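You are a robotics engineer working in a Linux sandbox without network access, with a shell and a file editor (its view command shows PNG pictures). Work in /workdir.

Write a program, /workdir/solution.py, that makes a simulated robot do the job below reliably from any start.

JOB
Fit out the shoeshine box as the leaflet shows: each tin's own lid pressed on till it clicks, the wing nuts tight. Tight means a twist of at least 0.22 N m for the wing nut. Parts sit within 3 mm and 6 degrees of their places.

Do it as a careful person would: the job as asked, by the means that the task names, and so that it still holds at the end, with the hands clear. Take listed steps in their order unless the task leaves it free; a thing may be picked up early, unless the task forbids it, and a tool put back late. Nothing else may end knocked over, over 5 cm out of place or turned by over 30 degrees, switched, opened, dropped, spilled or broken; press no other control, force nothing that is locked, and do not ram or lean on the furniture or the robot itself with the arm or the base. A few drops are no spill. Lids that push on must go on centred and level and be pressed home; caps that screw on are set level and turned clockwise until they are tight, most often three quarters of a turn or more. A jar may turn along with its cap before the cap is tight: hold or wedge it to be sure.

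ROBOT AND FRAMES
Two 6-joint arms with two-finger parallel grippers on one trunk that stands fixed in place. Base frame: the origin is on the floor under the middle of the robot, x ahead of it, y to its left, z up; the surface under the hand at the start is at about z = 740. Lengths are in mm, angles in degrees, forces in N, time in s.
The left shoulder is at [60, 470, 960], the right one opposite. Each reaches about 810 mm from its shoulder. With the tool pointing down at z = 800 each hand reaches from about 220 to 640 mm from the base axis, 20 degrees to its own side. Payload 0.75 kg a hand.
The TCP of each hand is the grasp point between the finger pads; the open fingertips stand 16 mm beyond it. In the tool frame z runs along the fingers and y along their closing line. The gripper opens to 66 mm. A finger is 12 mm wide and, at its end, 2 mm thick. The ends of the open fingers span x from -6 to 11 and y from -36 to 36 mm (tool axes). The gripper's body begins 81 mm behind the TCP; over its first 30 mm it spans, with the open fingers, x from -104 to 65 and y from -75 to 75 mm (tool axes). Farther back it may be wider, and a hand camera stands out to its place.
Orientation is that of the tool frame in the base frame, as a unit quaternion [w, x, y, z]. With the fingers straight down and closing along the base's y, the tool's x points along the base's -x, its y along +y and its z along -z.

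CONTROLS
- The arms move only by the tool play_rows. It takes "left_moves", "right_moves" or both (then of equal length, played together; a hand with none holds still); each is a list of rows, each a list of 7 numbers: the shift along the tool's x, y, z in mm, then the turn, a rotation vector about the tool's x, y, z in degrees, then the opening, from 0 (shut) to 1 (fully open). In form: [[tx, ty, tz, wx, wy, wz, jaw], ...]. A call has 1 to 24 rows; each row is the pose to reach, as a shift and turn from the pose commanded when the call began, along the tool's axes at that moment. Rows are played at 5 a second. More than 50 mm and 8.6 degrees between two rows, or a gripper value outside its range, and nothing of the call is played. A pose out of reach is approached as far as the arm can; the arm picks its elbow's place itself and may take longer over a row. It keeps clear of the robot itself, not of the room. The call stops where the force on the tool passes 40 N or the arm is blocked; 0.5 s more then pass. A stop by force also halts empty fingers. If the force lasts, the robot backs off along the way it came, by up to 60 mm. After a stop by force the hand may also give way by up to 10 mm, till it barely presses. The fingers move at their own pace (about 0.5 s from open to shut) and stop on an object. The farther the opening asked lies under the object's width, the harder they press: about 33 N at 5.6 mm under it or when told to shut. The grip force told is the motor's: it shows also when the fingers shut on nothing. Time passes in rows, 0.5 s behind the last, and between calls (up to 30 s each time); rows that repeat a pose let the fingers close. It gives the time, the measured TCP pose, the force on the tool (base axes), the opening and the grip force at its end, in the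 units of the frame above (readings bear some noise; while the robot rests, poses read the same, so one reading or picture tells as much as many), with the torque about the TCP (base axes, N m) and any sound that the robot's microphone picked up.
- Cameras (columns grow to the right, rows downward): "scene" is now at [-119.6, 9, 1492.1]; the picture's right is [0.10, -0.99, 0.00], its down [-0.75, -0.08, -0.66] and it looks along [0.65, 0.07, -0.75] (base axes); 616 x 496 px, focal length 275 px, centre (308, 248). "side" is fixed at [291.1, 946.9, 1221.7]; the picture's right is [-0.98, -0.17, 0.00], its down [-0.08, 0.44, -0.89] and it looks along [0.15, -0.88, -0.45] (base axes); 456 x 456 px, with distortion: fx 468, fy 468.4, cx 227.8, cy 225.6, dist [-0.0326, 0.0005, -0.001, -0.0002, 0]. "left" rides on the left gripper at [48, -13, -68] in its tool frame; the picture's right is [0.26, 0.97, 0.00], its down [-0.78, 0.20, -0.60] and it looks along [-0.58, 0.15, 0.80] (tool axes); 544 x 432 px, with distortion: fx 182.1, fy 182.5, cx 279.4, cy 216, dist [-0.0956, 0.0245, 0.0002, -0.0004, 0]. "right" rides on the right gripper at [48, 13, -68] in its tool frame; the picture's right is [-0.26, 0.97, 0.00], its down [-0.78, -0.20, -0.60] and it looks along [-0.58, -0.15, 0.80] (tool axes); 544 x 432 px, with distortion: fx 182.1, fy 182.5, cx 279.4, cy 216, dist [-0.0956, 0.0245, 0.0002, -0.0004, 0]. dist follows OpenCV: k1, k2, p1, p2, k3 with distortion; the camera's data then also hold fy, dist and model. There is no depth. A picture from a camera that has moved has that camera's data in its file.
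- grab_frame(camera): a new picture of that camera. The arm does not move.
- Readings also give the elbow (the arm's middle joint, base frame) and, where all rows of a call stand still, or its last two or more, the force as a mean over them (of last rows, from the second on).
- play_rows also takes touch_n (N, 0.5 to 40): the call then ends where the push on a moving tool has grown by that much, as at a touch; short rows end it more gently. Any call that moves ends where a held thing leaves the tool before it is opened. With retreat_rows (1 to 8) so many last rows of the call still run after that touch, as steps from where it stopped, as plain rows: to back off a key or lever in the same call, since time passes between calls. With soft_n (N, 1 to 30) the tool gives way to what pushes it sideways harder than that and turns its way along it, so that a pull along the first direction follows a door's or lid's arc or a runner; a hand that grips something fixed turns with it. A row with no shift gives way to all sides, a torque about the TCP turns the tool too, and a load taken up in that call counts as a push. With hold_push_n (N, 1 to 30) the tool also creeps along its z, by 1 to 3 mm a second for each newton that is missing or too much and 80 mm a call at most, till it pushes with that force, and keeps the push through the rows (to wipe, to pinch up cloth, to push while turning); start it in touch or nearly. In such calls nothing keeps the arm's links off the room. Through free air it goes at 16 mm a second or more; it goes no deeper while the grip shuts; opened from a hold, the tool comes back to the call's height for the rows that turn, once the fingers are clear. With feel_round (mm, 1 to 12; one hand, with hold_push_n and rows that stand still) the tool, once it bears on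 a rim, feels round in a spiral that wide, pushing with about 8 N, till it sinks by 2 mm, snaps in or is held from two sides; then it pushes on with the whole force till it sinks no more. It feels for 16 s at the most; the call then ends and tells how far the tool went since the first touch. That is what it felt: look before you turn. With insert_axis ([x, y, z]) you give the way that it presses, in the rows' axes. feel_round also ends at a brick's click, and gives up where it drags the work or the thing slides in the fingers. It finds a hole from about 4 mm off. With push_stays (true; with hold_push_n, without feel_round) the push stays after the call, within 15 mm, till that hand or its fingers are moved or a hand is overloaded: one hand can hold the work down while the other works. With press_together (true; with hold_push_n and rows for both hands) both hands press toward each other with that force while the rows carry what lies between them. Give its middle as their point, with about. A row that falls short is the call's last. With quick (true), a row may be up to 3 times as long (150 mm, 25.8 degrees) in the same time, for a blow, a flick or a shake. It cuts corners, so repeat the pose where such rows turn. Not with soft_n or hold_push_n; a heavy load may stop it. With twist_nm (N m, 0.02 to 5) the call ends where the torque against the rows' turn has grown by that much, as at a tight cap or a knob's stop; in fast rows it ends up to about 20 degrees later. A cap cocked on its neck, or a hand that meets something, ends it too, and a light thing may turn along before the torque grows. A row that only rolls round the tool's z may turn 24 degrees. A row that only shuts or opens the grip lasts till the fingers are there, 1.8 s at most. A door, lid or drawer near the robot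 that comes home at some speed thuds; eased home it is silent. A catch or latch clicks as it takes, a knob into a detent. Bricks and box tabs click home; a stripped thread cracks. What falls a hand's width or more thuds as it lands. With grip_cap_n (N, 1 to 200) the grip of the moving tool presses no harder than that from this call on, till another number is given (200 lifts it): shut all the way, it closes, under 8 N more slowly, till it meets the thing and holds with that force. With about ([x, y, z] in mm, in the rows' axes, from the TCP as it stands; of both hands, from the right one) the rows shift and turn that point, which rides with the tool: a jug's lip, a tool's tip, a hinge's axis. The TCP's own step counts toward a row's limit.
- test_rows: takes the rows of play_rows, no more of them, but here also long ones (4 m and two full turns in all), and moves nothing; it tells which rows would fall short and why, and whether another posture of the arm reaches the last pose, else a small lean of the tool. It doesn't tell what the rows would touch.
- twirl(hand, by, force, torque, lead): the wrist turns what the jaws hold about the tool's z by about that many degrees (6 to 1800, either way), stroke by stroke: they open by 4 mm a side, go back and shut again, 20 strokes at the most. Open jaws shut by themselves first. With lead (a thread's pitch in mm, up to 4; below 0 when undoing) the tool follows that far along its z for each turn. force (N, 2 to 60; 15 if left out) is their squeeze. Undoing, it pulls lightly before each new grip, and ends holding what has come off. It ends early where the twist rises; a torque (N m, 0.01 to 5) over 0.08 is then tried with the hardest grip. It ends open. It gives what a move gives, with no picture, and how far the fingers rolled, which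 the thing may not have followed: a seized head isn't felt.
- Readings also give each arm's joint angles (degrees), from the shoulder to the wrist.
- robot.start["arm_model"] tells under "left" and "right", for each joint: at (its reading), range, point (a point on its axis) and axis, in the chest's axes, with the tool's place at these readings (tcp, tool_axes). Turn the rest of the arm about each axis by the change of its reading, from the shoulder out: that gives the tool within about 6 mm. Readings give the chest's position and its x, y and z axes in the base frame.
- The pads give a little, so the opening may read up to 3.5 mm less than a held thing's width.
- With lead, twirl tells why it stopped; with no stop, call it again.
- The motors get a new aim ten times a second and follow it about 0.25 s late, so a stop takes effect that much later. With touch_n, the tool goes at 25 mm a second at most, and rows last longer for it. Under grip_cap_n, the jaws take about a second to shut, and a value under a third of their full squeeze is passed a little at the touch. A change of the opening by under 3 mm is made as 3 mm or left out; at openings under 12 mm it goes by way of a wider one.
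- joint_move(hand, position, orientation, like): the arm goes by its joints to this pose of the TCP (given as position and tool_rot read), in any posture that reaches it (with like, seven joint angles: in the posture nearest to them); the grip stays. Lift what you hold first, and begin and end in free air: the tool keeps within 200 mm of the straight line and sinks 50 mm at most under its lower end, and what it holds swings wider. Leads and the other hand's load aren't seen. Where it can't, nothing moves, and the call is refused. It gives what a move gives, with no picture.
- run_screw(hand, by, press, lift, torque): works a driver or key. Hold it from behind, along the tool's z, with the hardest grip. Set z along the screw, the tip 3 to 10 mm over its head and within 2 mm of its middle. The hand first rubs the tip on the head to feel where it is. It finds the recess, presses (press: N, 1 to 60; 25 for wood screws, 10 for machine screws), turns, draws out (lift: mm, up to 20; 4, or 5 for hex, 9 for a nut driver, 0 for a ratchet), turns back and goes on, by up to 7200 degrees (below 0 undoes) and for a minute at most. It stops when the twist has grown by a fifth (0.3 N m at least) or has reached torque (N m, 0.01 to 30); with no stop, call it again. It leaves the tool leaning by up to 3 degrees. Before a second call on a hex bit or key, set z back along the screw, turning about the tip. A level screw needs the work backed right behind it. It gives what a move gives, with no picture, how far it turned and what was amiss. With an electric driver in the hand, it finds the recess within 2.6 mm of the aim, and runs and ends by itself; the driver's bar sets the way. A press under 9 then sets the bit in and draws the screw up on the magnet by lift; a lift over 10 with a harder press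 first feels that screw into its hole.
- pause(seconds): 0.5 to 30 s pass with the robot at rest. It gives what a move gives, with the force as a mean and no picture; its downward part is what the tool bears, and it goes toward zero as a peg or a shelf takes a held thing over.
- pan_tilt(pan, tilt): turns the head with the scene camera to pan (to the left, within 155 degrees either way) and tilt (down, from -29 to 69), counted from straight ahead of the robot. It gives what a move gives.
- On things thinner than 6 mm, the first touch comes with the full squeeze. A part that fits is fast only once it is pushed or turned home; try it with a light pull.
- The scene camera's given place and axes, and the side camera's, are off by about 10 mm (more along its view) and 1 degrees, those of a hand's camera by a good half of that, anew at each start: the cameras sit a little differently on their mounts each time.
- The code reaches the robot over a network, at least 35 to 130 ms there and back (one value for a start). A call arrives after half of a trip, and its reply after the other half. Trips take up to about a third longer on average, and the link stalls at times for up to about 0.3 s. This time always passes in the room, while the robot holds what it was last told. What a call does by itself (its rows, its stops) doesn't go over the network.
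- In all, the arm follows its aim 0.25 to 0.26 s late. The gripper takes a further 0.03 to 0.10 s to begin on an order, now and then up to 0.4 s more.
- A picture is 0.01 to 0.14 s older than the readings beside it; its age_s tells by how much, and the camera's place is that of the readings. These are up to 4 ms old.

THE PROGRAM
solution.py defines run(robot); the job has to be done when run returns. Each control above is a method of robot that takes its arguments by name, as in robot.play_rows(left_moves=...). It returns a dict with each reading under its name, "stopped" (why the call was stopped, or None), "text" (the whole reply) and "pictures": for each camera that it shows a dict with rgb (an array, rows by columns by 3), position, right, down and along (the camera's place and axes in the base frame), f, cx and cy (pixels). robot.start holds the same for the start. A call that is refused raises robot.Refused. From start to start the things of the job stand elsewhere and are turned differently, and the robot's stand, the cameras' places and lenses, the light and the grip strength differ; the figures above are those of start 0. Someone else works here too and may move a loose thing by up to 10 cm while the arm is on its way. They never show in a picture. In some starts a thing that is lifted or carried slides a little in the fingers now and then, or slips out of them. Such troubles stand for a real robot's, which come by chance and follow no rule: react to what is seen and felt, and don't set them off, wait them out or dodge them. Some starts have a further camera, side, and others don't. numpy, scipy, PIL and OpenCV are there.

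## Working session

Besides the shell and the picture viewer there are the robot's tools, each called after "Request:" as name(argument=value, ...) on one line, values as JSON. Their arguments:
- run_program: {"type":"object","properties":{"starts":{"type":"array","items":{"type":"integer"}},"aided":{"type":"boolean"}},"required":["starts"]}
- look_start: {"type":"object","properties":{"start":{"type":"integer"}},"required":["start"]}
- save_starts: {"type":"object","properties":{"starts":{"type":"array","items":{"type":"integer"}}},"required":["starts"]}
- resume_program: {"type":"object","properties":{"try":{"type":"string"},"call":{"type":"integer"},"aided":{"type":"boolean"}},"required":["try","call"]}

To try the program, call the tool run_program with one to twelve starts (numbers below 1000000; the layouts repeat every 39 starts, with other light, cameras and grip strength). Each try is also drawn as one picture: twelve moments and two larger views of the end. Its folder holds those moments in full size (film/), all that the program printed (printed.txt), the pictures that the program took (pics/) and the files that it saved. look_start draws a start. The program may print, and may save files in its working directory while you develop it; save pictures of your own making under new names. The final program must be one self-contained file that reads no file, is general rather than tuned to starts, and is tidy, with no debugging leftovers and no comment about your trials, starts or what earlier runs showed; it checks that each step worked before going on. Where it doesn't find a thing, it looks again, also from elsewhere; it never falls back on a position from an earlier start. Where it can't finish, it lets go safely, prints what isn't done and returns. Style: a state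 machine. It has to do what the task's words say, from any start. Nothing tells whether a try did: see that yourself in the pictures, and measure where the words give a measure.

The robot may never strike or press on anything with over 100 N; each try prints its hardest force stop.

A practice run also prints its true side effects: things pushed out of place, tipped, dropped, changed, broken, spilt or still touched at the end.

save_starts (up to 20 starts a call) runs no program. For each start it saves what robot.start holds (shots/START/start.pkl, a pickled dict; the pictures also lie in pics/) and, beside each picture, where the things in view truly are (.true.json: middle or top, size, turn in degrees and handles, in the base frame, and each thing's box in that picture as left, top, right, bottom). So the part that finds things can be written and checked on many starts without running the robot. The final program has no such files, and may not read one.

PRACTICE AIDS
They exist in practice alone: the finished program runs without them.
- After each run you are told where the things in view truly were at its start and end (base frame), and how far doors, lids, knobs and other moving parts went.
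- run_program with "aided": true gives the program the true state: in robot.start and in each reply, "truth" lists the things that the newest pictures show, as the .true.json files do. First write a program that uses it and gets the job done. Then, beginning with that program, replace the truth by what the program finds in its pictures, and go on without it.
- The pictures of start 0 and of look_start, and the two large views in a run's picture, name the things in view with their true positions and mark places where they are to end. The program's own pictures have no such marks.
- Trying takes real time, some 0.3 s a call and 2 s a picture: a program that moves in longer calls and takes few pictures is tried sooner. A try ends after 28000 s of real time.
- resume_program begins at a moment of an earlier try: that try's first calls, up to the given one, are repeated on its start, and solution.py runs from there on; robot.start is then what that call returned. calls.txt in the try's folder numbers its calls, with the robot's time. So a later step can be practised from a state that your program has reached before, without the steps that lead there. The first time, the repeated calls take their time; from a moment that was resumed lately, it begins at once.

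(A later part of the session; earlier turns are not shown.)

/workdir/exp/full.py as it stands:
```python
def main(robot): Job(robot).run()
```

```bash
cd /workdir && wc -l src/*.py exp/dbg.py exp/full.py && cat src/a_geo.py src/e_cell.py
```

```text
   165 src/a_geo.py
   313 src/b_vision.py
    93 src/c_filter.py
   255 src/d_shapes.py
   225 src/d_skins.py
   402 src/e_cell.py
   284 src/f_plan.py
   204 src/g_find.py
   257 src/h_layout.py
   407 src/i_hands.py
   323 src/j_job.py
    78 src/z_dev.py
    68 exp/dbg.py
     1 exp/full.py
  3075 total
import collections
import contextlib
import enum
import functools
import itertools
import math

import cv2
import numpy as np
from scipy.optimize import linear_sum_assignment
from scipy.spatial import ConvexHull
from scipy.spatial.transform import Rotation

# ---------------------------------------------------------------- rigid motions

EX, EY, EZ = np.eye(3)
DOWN = np.diag([-1.0, 1.0, -1.0])


def vec(*values):
    return np.array(values, float)


def norm(v):
    return float(np.linalg.norm(v))


def unit(v):
    return np.asarray(v, float) / max(norm(v), 1e-12)


def wrap(angle, period=360.0):
    return (angle + period / 2) % period - period / 2


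def rx(angle):
    c, s = math.cos(math.radians(angle)), math.sin(math.radians(angle))
    return np.array([[1, 0, 0], [0, c, -s], [0, s, c]])


def ry(angle):
    c, s = math.cos(math.radians(angle)), math.sin(math.radians(angle))
    return np.array([[c, 0, s], [0, 1, 0], [-s, 0, c]])


def rz(angle):
    c, s = math.cos(math.radians(angle)), math.sin(math.radians(angle))
    return np.array([[c, -s, 0], [s, c, 0], [0, 0, 1]])


def turn(rotvec):
    """The matrix of a rotation vector given in degrees."""
    return cv2.Rodrigues(np.radians(np.asarray(rotvec, float)))[0]


def rotvec(R):
    """The rotation vector of a matrix, in degrees."""
    return Rotation.from_matrix(R[:3, :3]).as_rotvec(degrees=True)


def pose(p=(0, 0, 0), R=None):
    T = np.eye(4)
    T[:3, 3] = p
    if R is not None:
        T[:3, :3] = R
    return T


def flat(x, y, z, yaw=0.0):
    return pose((x, y, z), rz(yaw))


def inv(T):
    return pose(-T[:3, :3].T @ T[:3, 3], T[:3, :3].T)


def at(T, points):
    return np.asarray(points, float) @ T[:3, :3].T + T[:3, 3]


def shifted(T, by):
    return pose(T[:3, 3] + by, T[:3, :3])


def raised(T, height):
    return shifted(T, EZ * height)


def yaw_of(T):
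    return math.degrees(math.atan2(T[1, 0], T[0, 0]))


def tilt_of(T):
    return math.degrees(math.acos(min(1.0, max(-1.0, T[2, 2]))))


def step(d):
    """The small motion (shift in mm, turn in degrees) as a pose."""
    return pose(d[:3], turn(d[3:]))


def unstep(T):
    return np.r_[T[:3, 3], rotvec(T)]


def blend(A, B, share):
    return A @ step(unstep(inv(A) @ B) * share)


def skew(v):
    return np.array([[0, -v[2], v[1]], [v[2], 0, -v[0]], [-v[1], v[0], 0]])


# ---------------------------------------------------------------- arm kinematics

SIDE = {"left": -1.0, "right": 1.0}
SHOULDER = {"left": vec(60, 470, 960), "right": vec(60, -470, 960)}
UPPER_ARM, ELBOW_BEND, FOREARM, HAND = 305.85, 11.23, 300.0, 199.7
FLANGE = np.array([[0.0, 0, 1], [0, 1, 0], [-1, 0, 0]])
JOINT_LOW = vec(-172, -100, 31, -120, 8, -172)
JOINT_HIGH = vec(172, 68, 165, 120, 122, 172)


def arm_chain(hand, q):
    """Tool pose, joint points and joint axes at the six joint angles q."""
    s = SIDE[hand]
    base = rz(s * q[0])
    elbow = SHOULDER[hand] + base @ ry(q[1] + ELBOW_BEND) @ EZ * UPPER_ARM
    fore = base @ ry(q[1] + q[2] - 90)
    wrist = elbow + fore[:, 0] * FOREARM
    rolled = fore @ rx(s * q[3])
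    bent = rolled @ ry(q[4])
    tool = pose(wrist + bent[:, 0] * HAND, bent @ rx(s * q[5]) @ FLANGE)
    points = np.array([SHOULDER[hand], SHOULDER[hand], elbow, wrist, wrist, wrist])
    axes = np.array([s * EZ, base[:, 1], base[:, 1], s * fore[:, 0], rolled[:, 1], s * bent[:, 0]])
    return tool, points, axes


def forward(hand, q):
    return arm_chain(hand, q)[0]


def jacobian(hand, q):
    """Shift (mm) and turn (degrees) of the tool, in base axes, for a degree of each joint."""
    tool, points, axes = arm_chain(hand, q)
    return np.vstack([np.cross(axes, tool[:3, 3] - points).T * math.pi / 180, axes.T])


def joints_for(hand, T):
    """Joint angles (elbow up, wrist bent down) for a tool pose; None beyond the arm's length."""
    s = SIDE[hand]
    w = T[:3, 3] - T[:3, 2] * HAND - SHOULDER[hand]
    length = norm(w)
    if not 60 < length < UPPER_ARM + FOREARM:
        return None
    heading = math.degrees(math.atan2(w[1], w[0]))
    bend = math.degrees(math.acos((length ** 2 - UPPER_ARM ** 2 - FOREARM ** 2) / (2 * UPPER_ARM * FOREARM)))
    lift = math.degrees(math.acos((length ** 2 + UPPER_ARM ** 2 - FOREARM ** 2) / (2 * UPPER_ARM * length)))
    q1 = math.degrees(math.atan2(math.hypot(w[0], w[1]), w[2])) - lift - ELBOW_BEND
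    q2 = bend + ELBOW_BEND
    M = (rz(heading) @ ry(q1 + q2 - 90)).T @ T[:3, :3] @ FLANGE.T
    q4 = math.degrees(math.acos(min(1.0, max(-1.0, M[0, 0]))))
    q3 = math.degrees(math.atan2(M[1, 0], -M[2, 0]))
    q5 = math.degrees(math.atan2(M[0, 1], M[0, 2]))
    return vec(s * heading, q1, q2, s * q3, q4, s * q5)


# ---------------------------------------------------------------- the arms, the things and looking at them

FULL_OPENING = 66.0
PINCH = vec(2.4, 0, 14)
FLAT = 0.02
EDGE_ON = (2, 0, 4, 0, 3, 0)
USUAL_SCORE = {"table": 0.84, "box": 0.8, "bar": 0.9, "rest": 0.85, "pad": 0.8, "long": 0.82, "short": 0.82,
               "rack": 0.64, "tin": 0.68, "lid": 0.76, "bottle": 0.82, "dauber": 0.78, "nut": 0.7}


class Thing:
    """A thing's pose: on the table, in a hand or in the box, whichever is its parent."""

    def __init__(self, cell, name, kind, colour=None):
        self.filter, self.name, self.kind, self.colour = cell.filter, name, kind, colour
        self.shape, self.parent, self.local, self.last, self.seated = SHAPES[kind], None, None, None, False
        self.part = self.filter.enrol(self, np.zeros(6))

    def correct(self, change):
        if self.local is not None:
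            self.local = self.local @ step(change)

    def put(self, parent, local, *deviations):
        self.parent, self.local = parent, local
        self.filter.fade(self.part, 0.0)
        self.loosen(*deviations)

    def loosen(self, *deviations):
        self.filter.cov[self.part, self.part] += self.spread(*deviations)

    def spread(self, *deviations):
        """The covariance of a motion about the pinch that holds it, along the table if it has fallen, else in its own axes."""
        axes = np.eye(4)
        if isinstance(self.parent, Arm):
            axes = inv(self.local) @ pose(PINCH)
        elif self.fallen:
            axes = pose(self.shape.middle, self.T[:3, :3].T)
        return adjoint(axes) @ variances(*deviations) @ adjoint(axes).T

    def hand_to(self, parent, *deviations):
        """Let the thing, as it lies, go along with another parent from now on."""
        self.put(parent, inv(parent.T) @ self.T if parent else self.T, *deviations)

    def lose(self):
        """Give up its pose, and keep in mind where it was last."""
        self.last, self.parent, self.local, self.seated = self.T, None, None, False

    @contextlib.contextmanager
    def imagined(self, parent, local):
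        """Let the thing be elsewhere for the sake of a plan."""
        real = self.parent, self.local
        self.parent, self.local = parent, local
        try:
            yield
        finally:
            self.parent, self.local = real

    @property
    def known(self):
        return self.local is not None and (self.parent is None or self.parent.known)

    @property
    def lost(self):
        return self.local is None and self.last is not None

    @property
    def fallen(self):
        return not self.parent and tilt_of(self.local) > 40

    @property
    def doubts(self):
        """How far it may have moved since it was last seen: as a rule, and after a knock or a slip."""
        if isinstance(self.parent, Arm):
            return [(0.5, 0.2, 0.5, 0.3, 1.0, 0.3), (3, 0.5, 4, 1, 7, 1)]
        if self.parent:
            return [(0.2, 0.2, 0.2, 0.1, 0.1, 0.1)]
        if self.kind == "pad":
            return [(0.3, 0.3, 0.5, 1, 0.5, 0.3), (5, 5, 3, 8, 3, 4)]
        yaw = 0 if self.kind in ROUND_KINDS and not self.fallen else min(15, 400 / self.shape.radius)
        return [(0.3, 0.3, 0, 0, 0, min(yaw, 0.1)), (6, 6, 0, 0, 0, yaw)] + [(22, 22, 0, 0, 0, 6)] * (self.kind == "box")

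    @property
    def T(self):
        return self.parent.T @ self.local if self.parent else self.local

    @property
    def middle(self):
        return at(self.T, self.shape.middle)

    def summit(self, offset=(0, 0, 0)):
        """The point of its top that lies over its middle, or beside that by offset."""
        eye, back = self.middle + offset + 200 * EZ, inv(self.T)
        return eye - EZ * min(200.0, self.shape.depths(at(back, eye), -back[None, :3, 2], 0.0)[0])

    def frame(self):
        return (self.parent.frame() if self.parent else self.filter.origin()).then(self.local, self.part)


class Mount:
    """Where a camera truly sits in the frame that carries it."""

    def __init__(self, cell, local, *deviations):
        self.filter, self.nominal, self.deviations = cell.filter, local, deviations
        self.local, self.part = local, cell.filter.enrol(self, *deviations)

    def correct(self, change):
        self.local = self.local @ step(change)

    def forget(self):
        self.local = self.nominal
        self.filter.fade(self.part, 0.0)
        self.filter.loosen(self.part, *self.deviations)


class Arm:
    """One arm: the errors of its readings, the slack of its joints, and its moves."""

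    OFFSETS = vec(0.8, 0.6, 0.7, 2.2, 1.9, 2.8)
    DRIFT = vec(0.05, 0.08, 0.08, 0.15, 0.15, 0.15)
    JITTER = vec(0.08, 0.09, 0.12, 0.2, 0.15, 0.2)
    STIFFNESS = vec(80, 270, 227, 40, 110, 9)
    known = True

    def __init__(self, cell, hand):
        self.cell, self.hand, self.filter = cell, hand, cell.filter
        start = cell.robot.start
        self.take_readings(start)
        self.opening = FULL_OPENING
        self.slack, self.doubt = self.dead_band(self.q)[0], np.ones(6)
        self.offsets, self.drift = np.zeros(6), np.zeros(6)
        self.part = self.filter.enrol(self, self.OFFSETS, self.DRIFT)
        self.base = Mount(cell, pose(SHOULDER[hand]), (6, 3, 2, 0.3, 0.3, 0.01))
        self.camera_read, self.pictures = inv(self.read) @ View(start["pictures"][hand]).read, 1
        self.camera = Mount(cell, self.camera_read, (3.5, 3.5, 5.5, 0.4, 0.4, 0.4))

    def forget(self):
        self.offsets, self.drift = np.zeros(6), np.zeros(6)
        self.filter.fade(self.part, 0.0)
        self.filter.loosen(self.part, self.OFFSETS, self.DRIFT)
        self.base.forget()
        self.camera.forget()

    def take_readings(self, reply):
        w, x, y, z = reply[self.hand + "_tool_rot"]
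        self.locate(pose(reply[self.hand + "_position"], Rotation.from_quat([x, y, z, w]).as_matrix()))
        self.width = reply[self.hand + "_gripper_width"]
        self.force = vec(*reply[self.hand + "_wrist_force"])
        self.twist = float(self.read[:3, 2] @ reply[self.hand + "_wrist_torque"])

    def take_camera_place(self, place):
        """A picture tells the camera's place, and with it the tool's, once more."""
        self.pictures += 1
        self.camera_read = blend(self.camera_read, inv(self.read) @ place, 1 / self.pictures)
        before = self.q
        self.locate(blend(self.read, place @ inv(self.camera_read), 0.5))
        self.slack += before - self.q

    def locate(self, read):
        self.read, self.q = read, joints_for(self.hand, read)

    def correct(self, change):
        self.offsets, self.drift = self.offsets + change[:6], self.drift + change[6:]

    def tool_at(self, q):
        """The tool's true pose when the joints read q."""
        return self.base.local @ pose(-SHOULDER[self.hand]) @ forward(self.hand, q + self.offsets + self.drift)

    @property
    def T(self):
        return self.tool_at(self.q)

    @property
    def held(self):
        return next((thing for thing in self.cell.things if thing.known and thing.parent is self), None)

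    def frame(self, q=None):
        q = (self.q if q is None else q) + self.offsets + self.drift
        tool, slopes = forward(self.hand, q), jacobian(self.hand, q)
        frame = self.filter.origin().then(self.base.local, self.base.part).then(pose(-SHOULDER[self.hand]) @ tool)
        frame.slope[:, self.part] += np.tile(np.vstack([tool[:3, :3].T @ slopes[:3], tool[:3, :3].T @ slopes[3:]]), 2)
        return frame

    def camera_frame(self, q):
        return self.frame(q).then(self.camera.local, self.camera.part)

    def joints(self, T):
        """The readings at which the tool truly has the pose T; None where the arm can't get there."""
        q = joints_for(self.hand, pose(SHOULDER[self.hand]) @ inv(self.base.local) @ T)
        if q is None:
            return None
        q = q - self.offsets - self.drift
        return q if (q > JOINT_LOW).all() and (q < JOINT_HIGH).all() else None

    def bodies(self, q=None, opening=None):
        """The shapes of fingers, hand, forearm and upper arm with their poses."""
        q = self.q if q is None else q
        tool, points = self.tool_at(q), arm_chain(self.hand, q + self.offsets)[1]
        opening = self.width if opening is None else opening
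        return [(fingers_shape(round(max(opening, 0))), tool), (HAND_SHAPE, tool),
                (FOREARM_SHAPE, pointing(points[2], points[3])), (UPPER_ARM_SHAPE, pointing(points[1], points[2]))]

    def dead_band(self, q):
        """How far each joint's aim lies beyond it at rest: the middle of that range and half its width."""
        tool = forward(self.hand, q)
        reach = norm((at(tool, (0, 0, -100)) - SHOULDER[self.hand])[:2]) / 100
        return vec(0, -0.2 * reach, -0.3, 0, -0.08, 0), vec(0.13, 0.16 * reach, 0.35, 0.12, 0.17, 0.12)

    def rows(self, path, opening):
        """Rows that take the joints along path: each joint is led by its slack, the way it has to go."""
        begin = inv(forward(self.hand, self.q + self.slack))
        middle, half = self.dead_band(self.q)
        here, slack, heading, rows = self.q.copy(), np.clip(self.slack, middle - half, middle + half), np.zeros(6), []
        for q, jaw in zip(path, np.broadcast_to(opening, len(path))):
            moving = np.abs(q - here) > 0.025
            middle, half = self.dead_band(q)
            heading[moving] = np.sign(q - here)[moving]
            slack[moving], here[moving] = (middle + heading * half)[moving], q[moving]
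            rows.append(np.r_[unstep(begin @ forward(self.hand, here + slack)), jaw / FULL_OPENING].tolist())
        return rows, here + slack, heading

    def arrived(self, reply, aim=None, heading=None, free=False):
        """Take in the readings after a move. One through free air shows where the joints' aim really lies."""
        before = self.q
        self.take_readings(reply)
        went, (middle, half) = self.q - before, self.dead_band(self.q)
        if aim is None:
            self.slack, self.doubt = middle, np.ones(6)
        else:
            self.slack, self.doubt = aim - self.q, self.doubt + (0.02 * norm(went)) ** 2 + 0.0005
        if free:
            moved = (went * heading > 0.06) | (np.abs(went) > 1.5)
            likely = np.where(moved, middle + heading * half, np.clip(self.slack, middle - half, middle + half))
            gain = self.doubt / (self.doubt + self.JITTER ** 2)
            self.slack += gain * (likely - self.slack)
            self.doubt *= 1 - gain * moved
        keep = math.exp(-norm(went) / 40 - 0.01)
        drift = slice(self.part.start + 6, self.part.stop)
        self.drift *= keep
        self.filter.fade(drift, keep)
        self.filter.loosen(drift, self.DRIFT * math.sqrt(1 - keep ** 2))

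    def follow(self, path, opening=None, free=True, **options):
        return self.cell.play({self: (path, self.opening if opening is None else opening)}, free, **options)

    def line(self, T, pace=20.0, start=None):
        """Joint readings along the straight way to T, about pace mm apart; None where it leaves the reach."""
        start = self.T if start is None else start
        way, twist = T[:3, 3] - start[:3, 3], rotvec(start[:3, :3].T @ T[:3, :3])
        count = max(1, math.ceil(norm(way) / pace), math.ceil(norm(twist) / min(5.5, pace)))
        path = [self.joints(pose(start[:3, 3] + way * share, start[:3, :3] @ turn(twist * share)))
                for share in np.arange(1, count + 1) / count]
        return None if any(q is None for q in path) else path

    def go(self, T, pace=20.0, opening=None, free=True, **options):
        path = self.line(T, pace)
        if path is None:
            raise Trouble(f"the {self.hand} arm can't reach there")
        return self.follow(path, opening, free, **options)

    def settle(self, T, within=0.4):
        """Move to T and correct what the soft joints leave over."""
        for _ in range(5):
            off = self.T[:3, 3] - T[:3, 3]
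            if norm(off[:2]) < within and abs(off[2]) < 1 + within and norm(rotvec(inv(T) @ self.T)) < 0.7 * within:
                return
            self.go(T, 4)

    def roll(self, angle, pace, axis=EZ, **options):
        """Turn the tool about an axis of its own; clockwise, seen along the fingers, counts up."""
        shares = np.linspace(0, 1, 1 + math.ceil(abs(angle) / pace))[1:]
        rows = [[0, 0, 0, *(axis * angle * share).tolist(), self.opening / FULL_OPENING] for share in shares]
        aim = self.q + self.slack + vec(0, 0, 0, 0, 0, SIDE[self.hand] * angle)
        reply = self.cell.robot.play_rows(**{self.hand + "_moves": rows}, **options)
        self.arrived(reply, None if reply["stopped"] or "about" in options else aim)
        return reply

    def bearing(self, q, force):
        """The joints' aim at which the tool, held back at the readings q, presses with this force."""
        return q + np.degrees(jacobian(self.hand, q)[:3].T @ force * 0.18 / math.pi / self.STIFFNESS)

    def grip(self, *openings):
        """Stand still, without pushing, while the fingers go to these openings in turn."""
        return self.follow([self.q] * len(openings), openings, False)


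def pointing(start, end):
    z = unit(end - start)
    x = unit(np.cross(z, EY + 0.01 * EX))
    return pose(start, np.column_stack([x, np.cross(z, x), z]))


class Trouble(Exception):
    """A step did not go as planned."""


class Cell:
    """The robot and everything that is known about the things before it."""

    def __init__(self, robot):
        self.robot, self.filter = robot, Filter()
        self.arms = {hand: Arm(self, hand) for hand in SIDE}
        self.head = Mount(self, np.eye(4), (7, 7, 15, 0.9, 0.9, 0.9))
        self.things, self.sounds = [], []

    def add(self, name, kind, colour=None):
        self.things.append(Thing(self, name, kind, colour))
        return self.things[-1]

    def forget(self):
        """Give up all that was learnt about the cameras, the arms and the things."""
        self.head.forget()
        for arm in self.arms.values():
            arm.forget()
        for thing in self.things:
            thing.local = None

    def first(self, kind):
        return next(thing for thing in self.things if thing.kind == kind)

    def other(self, arm):
        return next(other for other in self.arms.values() if other is not arm)

    def play(self, moves, free=True, **options):
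        """Play equally long paths on one or both arms; moves maps an arm to its path and opening."""
        length = len(next(iter(moves.values()))[0])
        for first in range(0, length, 24):
            plans = {arm: arm.rows(path[first:first + 24], opening) for arm, (path, opening) in moves.items()}
            reply = self.robot.play_rows(**{arm.hand + "_moves": plan[0] for arm, plan in plans.items()}, **options)
            self.sounds += [reply["heard"]] if reply.get("heard") else []
            for arm, (_, aim, heading) in plans.items():
                arm.opening = float(np.ravel(moves[arm][1])[-1])
                if reply["stopped"] or "hold_push_n" in options:
                    arm.arrived(reply)
                else:
                    arm.arrived(reply, aim, heading, free)
            if reply["stopped"]:
                break
        return reply

    def picture(self, arm=None):
        """A new picture from a hand's camera or the head's, with a function that gives the camera's frame."""
        name = arm.hand if arm else "scene"
        view = View(self.robot.grab_frame(camera=name)["pictures"][name])
        view.arm = arm
        if arm:
            arm.take_camera_place(view.read)
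            view.frame = functools.partial(arm.camera_frame, arm.q)
        else:
            view.frame = lambda: self.filter.origin().then(view.read).then(self.head.local, self.head.part)
        view.postures = {other: (other.q, other.width) for other in self.arms.values()}
        return view

    def screens(self, view, but=()):
        """All that may hide something in a view, in the camera's frame."""
        back, found = inv(view.frame().T), []
        for arm, posture in view.postures.items():
            bodies = [(shape, back @ T, 0.7 if arm is view.arm else 6.0) for shape, T in arm.bodies(*posture)]
            found += bodies[:1] if arm is view.arm else bodies
        found.append((TRUNK_SHAPE, back, 3.0))
        found += [(DECK_SHAPE, back @ t.T, 0.3) for t in self.things if t.kind == "box" and t.known and t not in but]
        return found + [(t.shape, back @ t.T, 0.3) for t in self.things if t.known and t not in but]

    def measure(self, view, thing, take=True, doubts=(np.zeros(6),)):
        """Fit a thing in a view, allowing that it moved by one of the doubts, and take the fit in if it is good.

        Gives the fit, or None if too little of the thing shows.
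        """
        frame, usual = thing.frame().seen_from(view.frame()), USUAL_SCORE.get(thing.kind, 0.75)
        best, screens = None, self.screens(view, [thing])
        for doubt in doubts:
            fit = fit_shape(view, thing.shape, frame.T, self.filter.spread(frame) + thing.spread(doubt), screens, usual)
            if fit and fit.amount >= 5 and (best is None or fit.score > best.score + 0.07):
                best, fit.doubt, fit.good = fit, doubt, fit.score > 0.78 * usual
            if best and best.score > 0.95 * usual:
                break
        if take and best and best.good:
            self.take_in(view, thing, best)
        return best

    def take_in(self, view, thing, fit):
        floor = variances([0.08 + norm(at(fit.T, thing.shape.middle)) / 1500] * 3, [0.06] * 3)
        if thing.kind in DIVIDERS and view.arm and thing.parent is view.arm:
            floor += variances(EDGE_ON)
        thing.loosen(fit.doubt)
        self.filter.observe(lambda: thing.frame().seen_from(view.frame()), fit, floor)

    def measure_fingers(self, view):
        """Find the camera's place on its mount from the fingers in its picture."""
        def predict():
            return view.arm.frame().seen_from(view.frame())
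        frame = predict()
        fit = fit_shape(view, finger_edges(view.arm.width), frame.T, self.filter.spread(frame), good=0.78)
        if fit and fit.score > 0.66:
            self.filter.observe(predict, fit, variances([0.35] * 3, [0.15] * 3))
        return fit

    def look(self, arm, *things):
        """Follow some things up in a new picture. Gives the view and those of the things that show well."""
        view = self.picture(arm)
        return view, [t for t in things if (fit := self.measure(view, t, doubts=t.doubts)) and fit.good]
```

```bash
cd /workdir && cat src/f_plan.py
```

```text
# ---------------------------------------------------------------- choosing grasps and ways

SHUT = 0.0
HAND_MARGIN, ARM_MARGIN, TRAVEL_MARGIN = 2.0, 15.0, 14.0


def leaning(heading, lean):
    """The tool pointing down, then swung by lean about its closing line toward the heading."""
    return rz(heading) @ ry(-lean) @ DOWN


class Grasp(collections.namedtuple("Grasp", "tool width wide loose cost", defaults=[SHUT] * 4)):
    """A pose of the tool in a thing's frame, with the thing's width there and the openings to come and to go."""


def lifted(tool, height):
    """The tool drawn back upward, square to its closing line."""
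    return shifted(tool, height * unit(EZ - tool[:3, 1] * tool[2, 1]))


def pinches(point, width, play, cost=0.0, most=45, rise=0.0, cant=0.0, yaw=0.0, slack=3.0):
    """Grasps at a point of an upright thing, with the tool swung about its closing line by up to most."""
    return [Grasp(pose(point, rx(cant)) @ pose(EZ * rise * abs(lean), leaning(yaw, lean)) @ pose(-PINCH), width,
                  min(FULL_OPENING, width + play), width + slack, cost + min((lean / 22) ** 2, 2 + abs(lean) / 15))
            for lean in range(-most, most + 1, 5)]


def wing_pinches(rest):
    """Grasps of a lying nut by the tips of its wings, with the fingertips on the ground."""
    lying = resting("nut", *rest)
    grasps = [grasp for yaw in (0, 180) for grasp in pinches((at(lying, EZ * 14.5)[0], 0, 1.2), 35.5, 16, most=35, rise=0.08, yaw=yaw)]
    return [grasp._replace(tool=inv(lying) @ grasp.tool, cost=6 * (grasp.tool[0, 2] + 0.45) ** 2) for grasp in grasps]


GRASPS = {
    "long": [grasp for x in (0, -25, 25) for grasp in pinches((x, 0, 23), 4, 14, cost=abs(x) / 15)],
    "short": [grasp for x in (-20, 20) for grasp in pinches((x, 0, 23), 4, 14)],
    "tin": pinches((0, 0, 18), 54.4, 12),
    "lid": pinches((0, 0, 4.2), 57.6, 12, rise=0.04),
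    "bottle": pinches((0, 0, 70), 27.5, 20, most=60, slack=5),
    "dauber": pinches((0, 0, 64), 21, 24, most=60, slack=10),
    "bar": pinches((0, 0, 6.5), 54, 12),
    "nut": [grasp for yaw in (0, -15, 15, -30, 30) for grasp in pinches((0, 0, 4), 16.5, 14, (yaw / 15) ** 2, rise=0.055, yaw=yaw)],
    "pad": [grasp for x in (0, -25, 25, -45, 45)
            for z, cant, cost in ((17, 0, 0), (19.5, 0, 1), (17, -7, 3), (17, 7, 3), (14, -14, 6), (14, 14, 6))
            for grasp in pinches((x, 0, z), 56, 10, cost + (x / 22) ** 2, cant=cant)],
}
RESCUES = {
    **{kind: [grasp for x in xs for yaw in (0, 180)
              for grasp in pinches((x, 0.8, 18), 36, 16, cost=abs(x) / 30, most=35, rise=0.07, cant=90, yaw=yaw)]
       for kind, xs in (("long", (-70, 70, -110, 110)), ("short", (-45, 45, -60, 60)))},
    "tin": pinches((0, 0, 6), 55.3, 12, most=180),
    "lid": pinches((0, 0, 5), 57.6, 12, most=180),
    "bottle": pinches((0, 0, 48), 38.6, 20, most=135, slack=5) + pinches((0, 0, 70), 27.5, 20, 1, most=135, slack=5),
    "dauber": pinches((0, 0, 64), 21, 24, most=135, slack=10) + pinches((0, 0, 45), 11.2, 20, 3, most=180, slack=10),
    "bar": [grasp for x in (-70, 70) for yaw in (0, 180) for grasp in pinches((x, 0, 8), 16, 16, cant=90, yaw=yaw)],
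    "nut": [grasp for rest in RESTS["nut"] for grasp in wing_pinches(rest)],
    "pad": [grasp for x in (-25, 25) for yaw in (0, 180) for grasp in
            pinches((x, 0, 18), 56, 10, cant=180, yaw=yaw) + pinches((x, 0, 18), 12.5, 16, cant=90, yaw=yaw)],
}
TWINS = {kind: [flat(0, 0, 0, yaw) for yaw in range(0, 360, 5 if kind in ROUND_KINDS else 180)] for kind in GRASPS}
Stance = collections.namedtuple("Stance", "cost twin tool drop", defaults=[0])
Plan = collections.namedtuple("Plan", "cost arm grasp pick place goal")
MEETING_ROOM = ((330, -120, 920), (520, 120, 1060))


class Goal:
    """Where a thing is to go: a pose on the table or in another thing, and the heights it may be let go from."""

    def __init__(self, parent, local, drops=(0,), grasps=None):
        self.parent, self.local, self.drops, self.grasps = parent, local, drops, grasps

    @property
    def T(self):
        return self.parent.T @ self.local if self.parent else self.local


def strain(q):
    """How awkward a posture is: near the end of the reach, of a joint's range, or with a straight wrist."""
    short = vec(58 - q[2], 35 - q[4], q[4] - 105, abs(q[5]) - 135, abs(q[3]) - 70) / vec(9, 10, 6, 14, 20)
    return float((np.maximum(short, 0) ** 2).sum())


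class Planner:
    """Finds grasps and ways on which an arm and its load touch nothing."""

    def __init__(self, cell):
        self.cell = cell

    def obstacles(self, arm, but=(), other_arm=True):
        found = [(t.shape, t.T, 0.0) for t in self.cell.things if t.known and t.parent is not arm and t not in but]
        found += [(shape, T, 8.0) for shape, T in self.cell.other(arm).bodies() if other_arm]
        return found + [(TRUNK_SHAPE, np.eye(4), 10.0)]

    @staticmethod
    def clearance(arm, q, opening, obstacles, enough, load=None):
        """The least gap, up to enough, between the arm at the readings q and the table or an obstacle."""
        bodies = [body + (margin,) for body, margin in zip(arm.bodies(q, opening), (0, HAND_MARGIN, ARM_MARGIN))]
        if load:
            bodies.append((load.shape, bodies[0][1] @ load.local, 0))
        for shape, T, margin in bodies:
            enough = min(enough, (shape.points @ T[2, :3]).min() + T[2, 3] - TABLE_Z - margin + 2 * (margin == 0))
            for other, place, more in obstacles:
                if enough < 0:
                    return enough
                enough = gap_between(shape, T, other, place, enough + margin + more) - margin - more
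        return enough

    @staticmethod
    def stances(arm, grasp, place, twins):
        """The twins of a thing at place with which the arm reaches a grasp and above it, the easiest first."""
        found = []
        for twin in twins:
            tool = place @ twin @ grasp.tool
            q = arm.joints(tool) if tool[2, 2] < -0.4 else None
            above = None if q is None else arm.joints(raised(tool, 60 if tool[2, 3] < TABLE_Z + 140 else 30))
            if above is not None and abs(above - q).max() < 60:
                found.append(Stance(max(strain(q), strain(above)), twin, tool))
        return sorted(found, key=lambda stance: stance.cost)

    def best_stance(self, arm, stances, opening, obstacles, bound, wanted, drops=(0,)):
        """Of some stances the cheapest under bound, counting gaps under wanted and the height to let go from."""
        best = None
        for stance in stances:
            for drop in drops:
                cost, q = stance.cost + 0.6 * (drop - drops[0]), arm.joints(raised(stance.tool, drop))
                if cost >= bound or q is None:
                    break
                gap = self.clearance(arm, q, opening, obstacles, wanted)
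                for height in (25, 50):
                    above = arm.joints(lifted(stance.tool, drop + height))
                    if gap > 0.3 and above is not None:
                        gap = self.clearance(arm, above, opening, obstacles, gap)
                cost += 8 * (1 - gap / wanted) ** 2
                if gap > 0.3 and cost < bound:
                    bound, best = cost, Stance(cost, stance.twin, stance.tool, drop)
                if gap < -0.6 * (drops[-1] - drop) - 3:
                    break
        return best

    def placing(self, arm, thing, grasp, goal, bound=25.0):
        """The best stance to let a thing go at a goal."""
        stances = self.stances(arm, grasp, goal.T, TWINS["tin" if thing.kind == "nut" else thing.kind]) if bound > 0 else []
        return self.best_stance(arm, stances, grasp.loose, self.obstacles(arm, [thing]), bound, 3.0, goal.drops)

    def choose(self, arm, thing, goal=None, bound=25.0):
        """The best way to take a thing and bring it to a goal, or just to take it; or None."""
        obstacles, best = self.obstacles(arm, [thing]), None
        grasps = RESCUES[thing.kind] + GRASPS[thing.kind] if thing.fallen else goal and goal.grasps or GRASPS[thing.kind]
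        for grasp in sorted(grasps, key=lambda g: g.cost):
            if thing.parent and thing.kind in ("tin", "lid"):
                grasp = grasp._replace(wide=grasp.width + 5)
            picks = self.stances(arm, grasp, thing.T, TWINS[thing.kind]) if grasp.cost < bound else []
            if not picks:
                continue
            cost, place = grasp.cost, None
            if goal is not None:
                place = self.placing(arm, thing, grasp, goal, bound - cost - picks[0].cost)
                if place is None:
                    continue
                cost += place.cost
            pick = self.best_stance(arm, picks, grasp.wide, obstacles, bound - cost, 4.0)
            if pick is not None:
                bound = cost + pick.cost
                best = Plan(bound, arm, grasp, pick, place, goal)
        return best

    def takeovers(self, giver, taker, thing, goal):
        """Grasps for one hand on a thing that the other holds, as (cost, grasp, twin), the best for a goal first."""
        hold, found = inv(thing.local), []
        for grasp in GRASPS[thing.kind]:
            place = self.placing(taker, thing, grasp, goal)
            for twin in TWINS[thing.kind][::3 if thing.kind in ROUND_KINDS else 1]:
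                tool = twin @ grasp.tool
                if -0.6 < tool[:3, 2] @ hold[:3, 2] < 0.7:
                    gap = min(gap_between(a, hold, b, tool, 14) for a in (fingers_shape(round(giver.width + 8)), HAND_SHAPE)
                              for b in (fingers_shape(round(grasp.wide)), HAND_SHAPE))
                    found += [(grasp.cost + (place.cost if place else 15) - gap / 2, grasp, twin)] * (gap > 5)
        return sorted(found, key=lambda entry: entry[0])

    def meeting(self, giver, thing, goal):
        """A plan for the other hand to take the held thing over in the air; its goal is the thing's pose there. Or None."""
        taker, hold, plans = self.cell.other(giver), inv(thing.local), []
        for cost, grasp, twin in self.takeovers(giver, taker, thing, goal)[:20]:
            tool = twin @ grasp.tool
            axes = (tool[:3, 2] + hold[:3, 2], tool[:3, 2] - hold[:3, 2])
            level = Rotation.align_vectors((-EZ, SIDE[taker.hand] * EY), [unit(axis) for axis in axes])[0].as_matrix()
            for _ in range(60):
                T = pose(RANDOM.uniform(*MEETING_ROOM), turn(RANDOM.normal(0, 18, 3)) @ level) @ pose(-thing.shape.middle)
                qs = [arm.joints(T @ part @ pose((0, 0, -back))) for arm, part in ((giver, hold), (taker, tool)) for back in (0, 60)]
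                if not any(q is None for q in qs):
                    plans.append(Plan(cost + max(map(strain, qs)), taker, grasp, Stance(0, twin, T @ tool), None, Goal(None, T)))
        for plan in sorted(plans, key=lambda plan: plan.cost)[:200]:
            q, still = giver.joints(plan.goal.T @ hold), self.obstacles(giver)
            forearm = giver.bodies(q)[2] + (8.0,)
            if (self.clearance(giver, q, giver.width, still, 21, thing) > 20 and
                    self.clearance(taker, taker.joints(plan.pick.tool), plan.grasp.wide, self.obstacles(taker, [thing], False) + [forearm], 16) > 15):
                return plan
        return None

    def poke(self, arm, thing, point):
        """The best stance for the shut fingertips on a point of a thing (base frame), or None."""
        obstacles, best, bound = self.obstacles(arm, [thing] + [t for t in self.cell.things if t.kind == "tin"]), None, 25.0
        for lean in sorted(range(-55, 56, 5), key=abs):
            tip = vec(2.4 - 5 * np.sign(lean), 0, 16)
            grasp = Grasp(pose(R=leaning(0, lean)) @ pose(-tip), cost=(lean / 15) ** 2)
            stances = [stance._replace(cost=stance.cost + grasp.cost)
                       for stance in self.stances(arm, grasp, pose(point), TWINS["tin"][::2])]
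            best = self.best_stance(arm, stances, SHUT, obstacles, bound, 5.0) or best
            bound = best.cost if best else bound
        return best

    def vantage(self, point, eyes):
        """An empty hand and a free pose from which it sees a point well, from another side than these eyes did."""
        working = [(shape, T) for arm in self.cell.arms.values() if arm.held for shape, T in arm.bodies()]
        screens = [(shape, inv(T)) for shape, T in working + [(t.shape, t.T) for t in self.cell.things if t.known]
                   if shape.distance(at(inv(T), point)[None], 1) > 0.5]
        lowest = TABLE_Z + max([min(2 * t.shape.radius, 100) + 25 for t in self.cell.things if not t.known] + [0])
        found = []
        for arm in [arm for arm in self.cell.arms.values() if not arm.held]:
            away = point - SHOULDER[arm.hand]
            obstacles = self.obstacles(arm) + [(shape, raised(T, by), 0.0) for shape, T in working for by in (-50, 50)]
            for heading, lean, roll, far in RANDOM.uniform((-90, -30, -90, 60), (90, 70, 90, 220), (250, 4)):
                T = pose(point, leaning(math.degrees(math.atan2(away[1], away[0])) + heading, lean) @ rz(roll)) @ pose((-15, 0, -far))
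                q, eye = arm.joints(T), at(T, arm.camera.local[:3, 3])
                if q is not None and T[2, 3] > lowest:
                    hidden = any(shape.hides(at(back, eye), at(back, point)[None], 2)[0] for shape, back in screens)
                    alike = max([unit(eye - point) @ unit(other - point) - 0.7 for other in eyes] + [0])
                    found.append((strain(q) + far / 30 + 5 * hidden + 25 * alike - 2 * unit(eye - point)[2], arm, T, q, obstacles))
        for _, arm, T, q, obstacles in sorted(found, key=lambda entry: entry[0]):
            if self.clearance(arm, q, FULL_OPENING, obstacles, 21) > 20:
                return arm, T
        raise Trouble("no hand gets a look there")

    def sweep(self, arm, start, end):
        """Joint readings from start to end, so close that each step fits in a row."""
        poses = [arm.tool_at(start + (end - start) * share) for share in np.linspace(0, 1, 9)]
        steps = [unstep(inv(a) @ b) for a, b in zip(poses, poses[1:])]
        count = math.ceil(8 * max(max(norm(d[:3]) / 32, norm(d[3:]) / 5.8) for d in steps) + 1e-6)
        return [start + (end - start) * (k + 1) / count for k in range(count)]

    def way(self, arm, T, opening, room=TRAVEL_MARGIN):
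        """A free path to the tool pose T: up as far as needed, across, and down. None if there is none."""
        obstacles, load, ends = self.obstacles(arm), arm.held, (arm.T, T)
        gaps = [self.clearance(arm, q, opening, obstacles, room, load) for q in (arm.q, arm.joints(T))]

        def free(q):
            here = arm.tool_at(q)
            margin = min(room, *(gap - 2 + room / 120 * norm(unstep(inv(end) @ here) * vec(1, 1, 1, 2, 2, 2))
                                 for gap, end in zip(gaps, ends)))
            return self.clearance(arm, q, opening, obstacles, margin + 1, load) > margin

        def leg(end, height, freedom):
            rise = max(0.0, height - end[2, 3])
            inward = unit((SHOULDER[arm.hand] - end[:3, 3]) * vec(1, 1, 0))
            off = unit(EZ + freedom * vec(*RANDOM.normal(0, 0.8, 2), 0)) * RANDOM.uniform(10, 70)
            bend = shifted(end, off if freedom else EZ * rise)
            aside = freedom * (inward * RANDOM.uniform(0, 120) + vec(*RANDOM.normal(0, 25, 2), 0))
            swing = freedom * (np.cross(EZ, inward) * RANDOM.uniform(0, 20) + EZ * RANDOM.normal(0, 15))
            top = pose(bend[:3, 3] + EZ * max(0.0, height - bend[2, 3]) + aside, turn(swing) @ end[:3, :3])
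            parts = [arm.line(bend, 24, end) if rise or freedom else [], arm.line(top, 24, bend) if freedom else []]
            if None not in parts and all(free(q) for q in (parts[0] + parts[1])[::-1]):
                return [arm.joints(end)] + parts[0] + parts[1]
            return None

        for freedom, tries in ((0, 1), (0.5, 4), (1, 8)):
            for height in np.repeat(np.arange(min(end[2, 3] for end in ends), TABLE_Z + 360, 25), tries):
                up = leg(ends[0], height, freedom * RANDOM.integers(2))
                down = up and leg(ends[1], height, freedom * RANDOM.integers(2))
                across = down and self.sweep(arm, arm.q if len(up) == 1 else up[-1], down[-1])
                if across and all(free(across[k]) for k in RANDOM.permutation(len(across))):
                    return up[1:] + across + down[-2::-1]
        return self.way(arm, T, opening, room / 2) if room > 5 else None

    def travel(self, arm, T, opening=None):
        opening = arm.opening if opening is None else opening
        path = None if arm.joints(T) is None else self.way(arm, T, max(opening, arm.width))
        if path is None:
            raise Trouble(f"the {arm.hand} arm has no free way")
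        reply = arm.follow(path, opening)
        if reply["stopped"]:
            raise Trouble(f"the {arm.hand} arm was stopped on its way")
```

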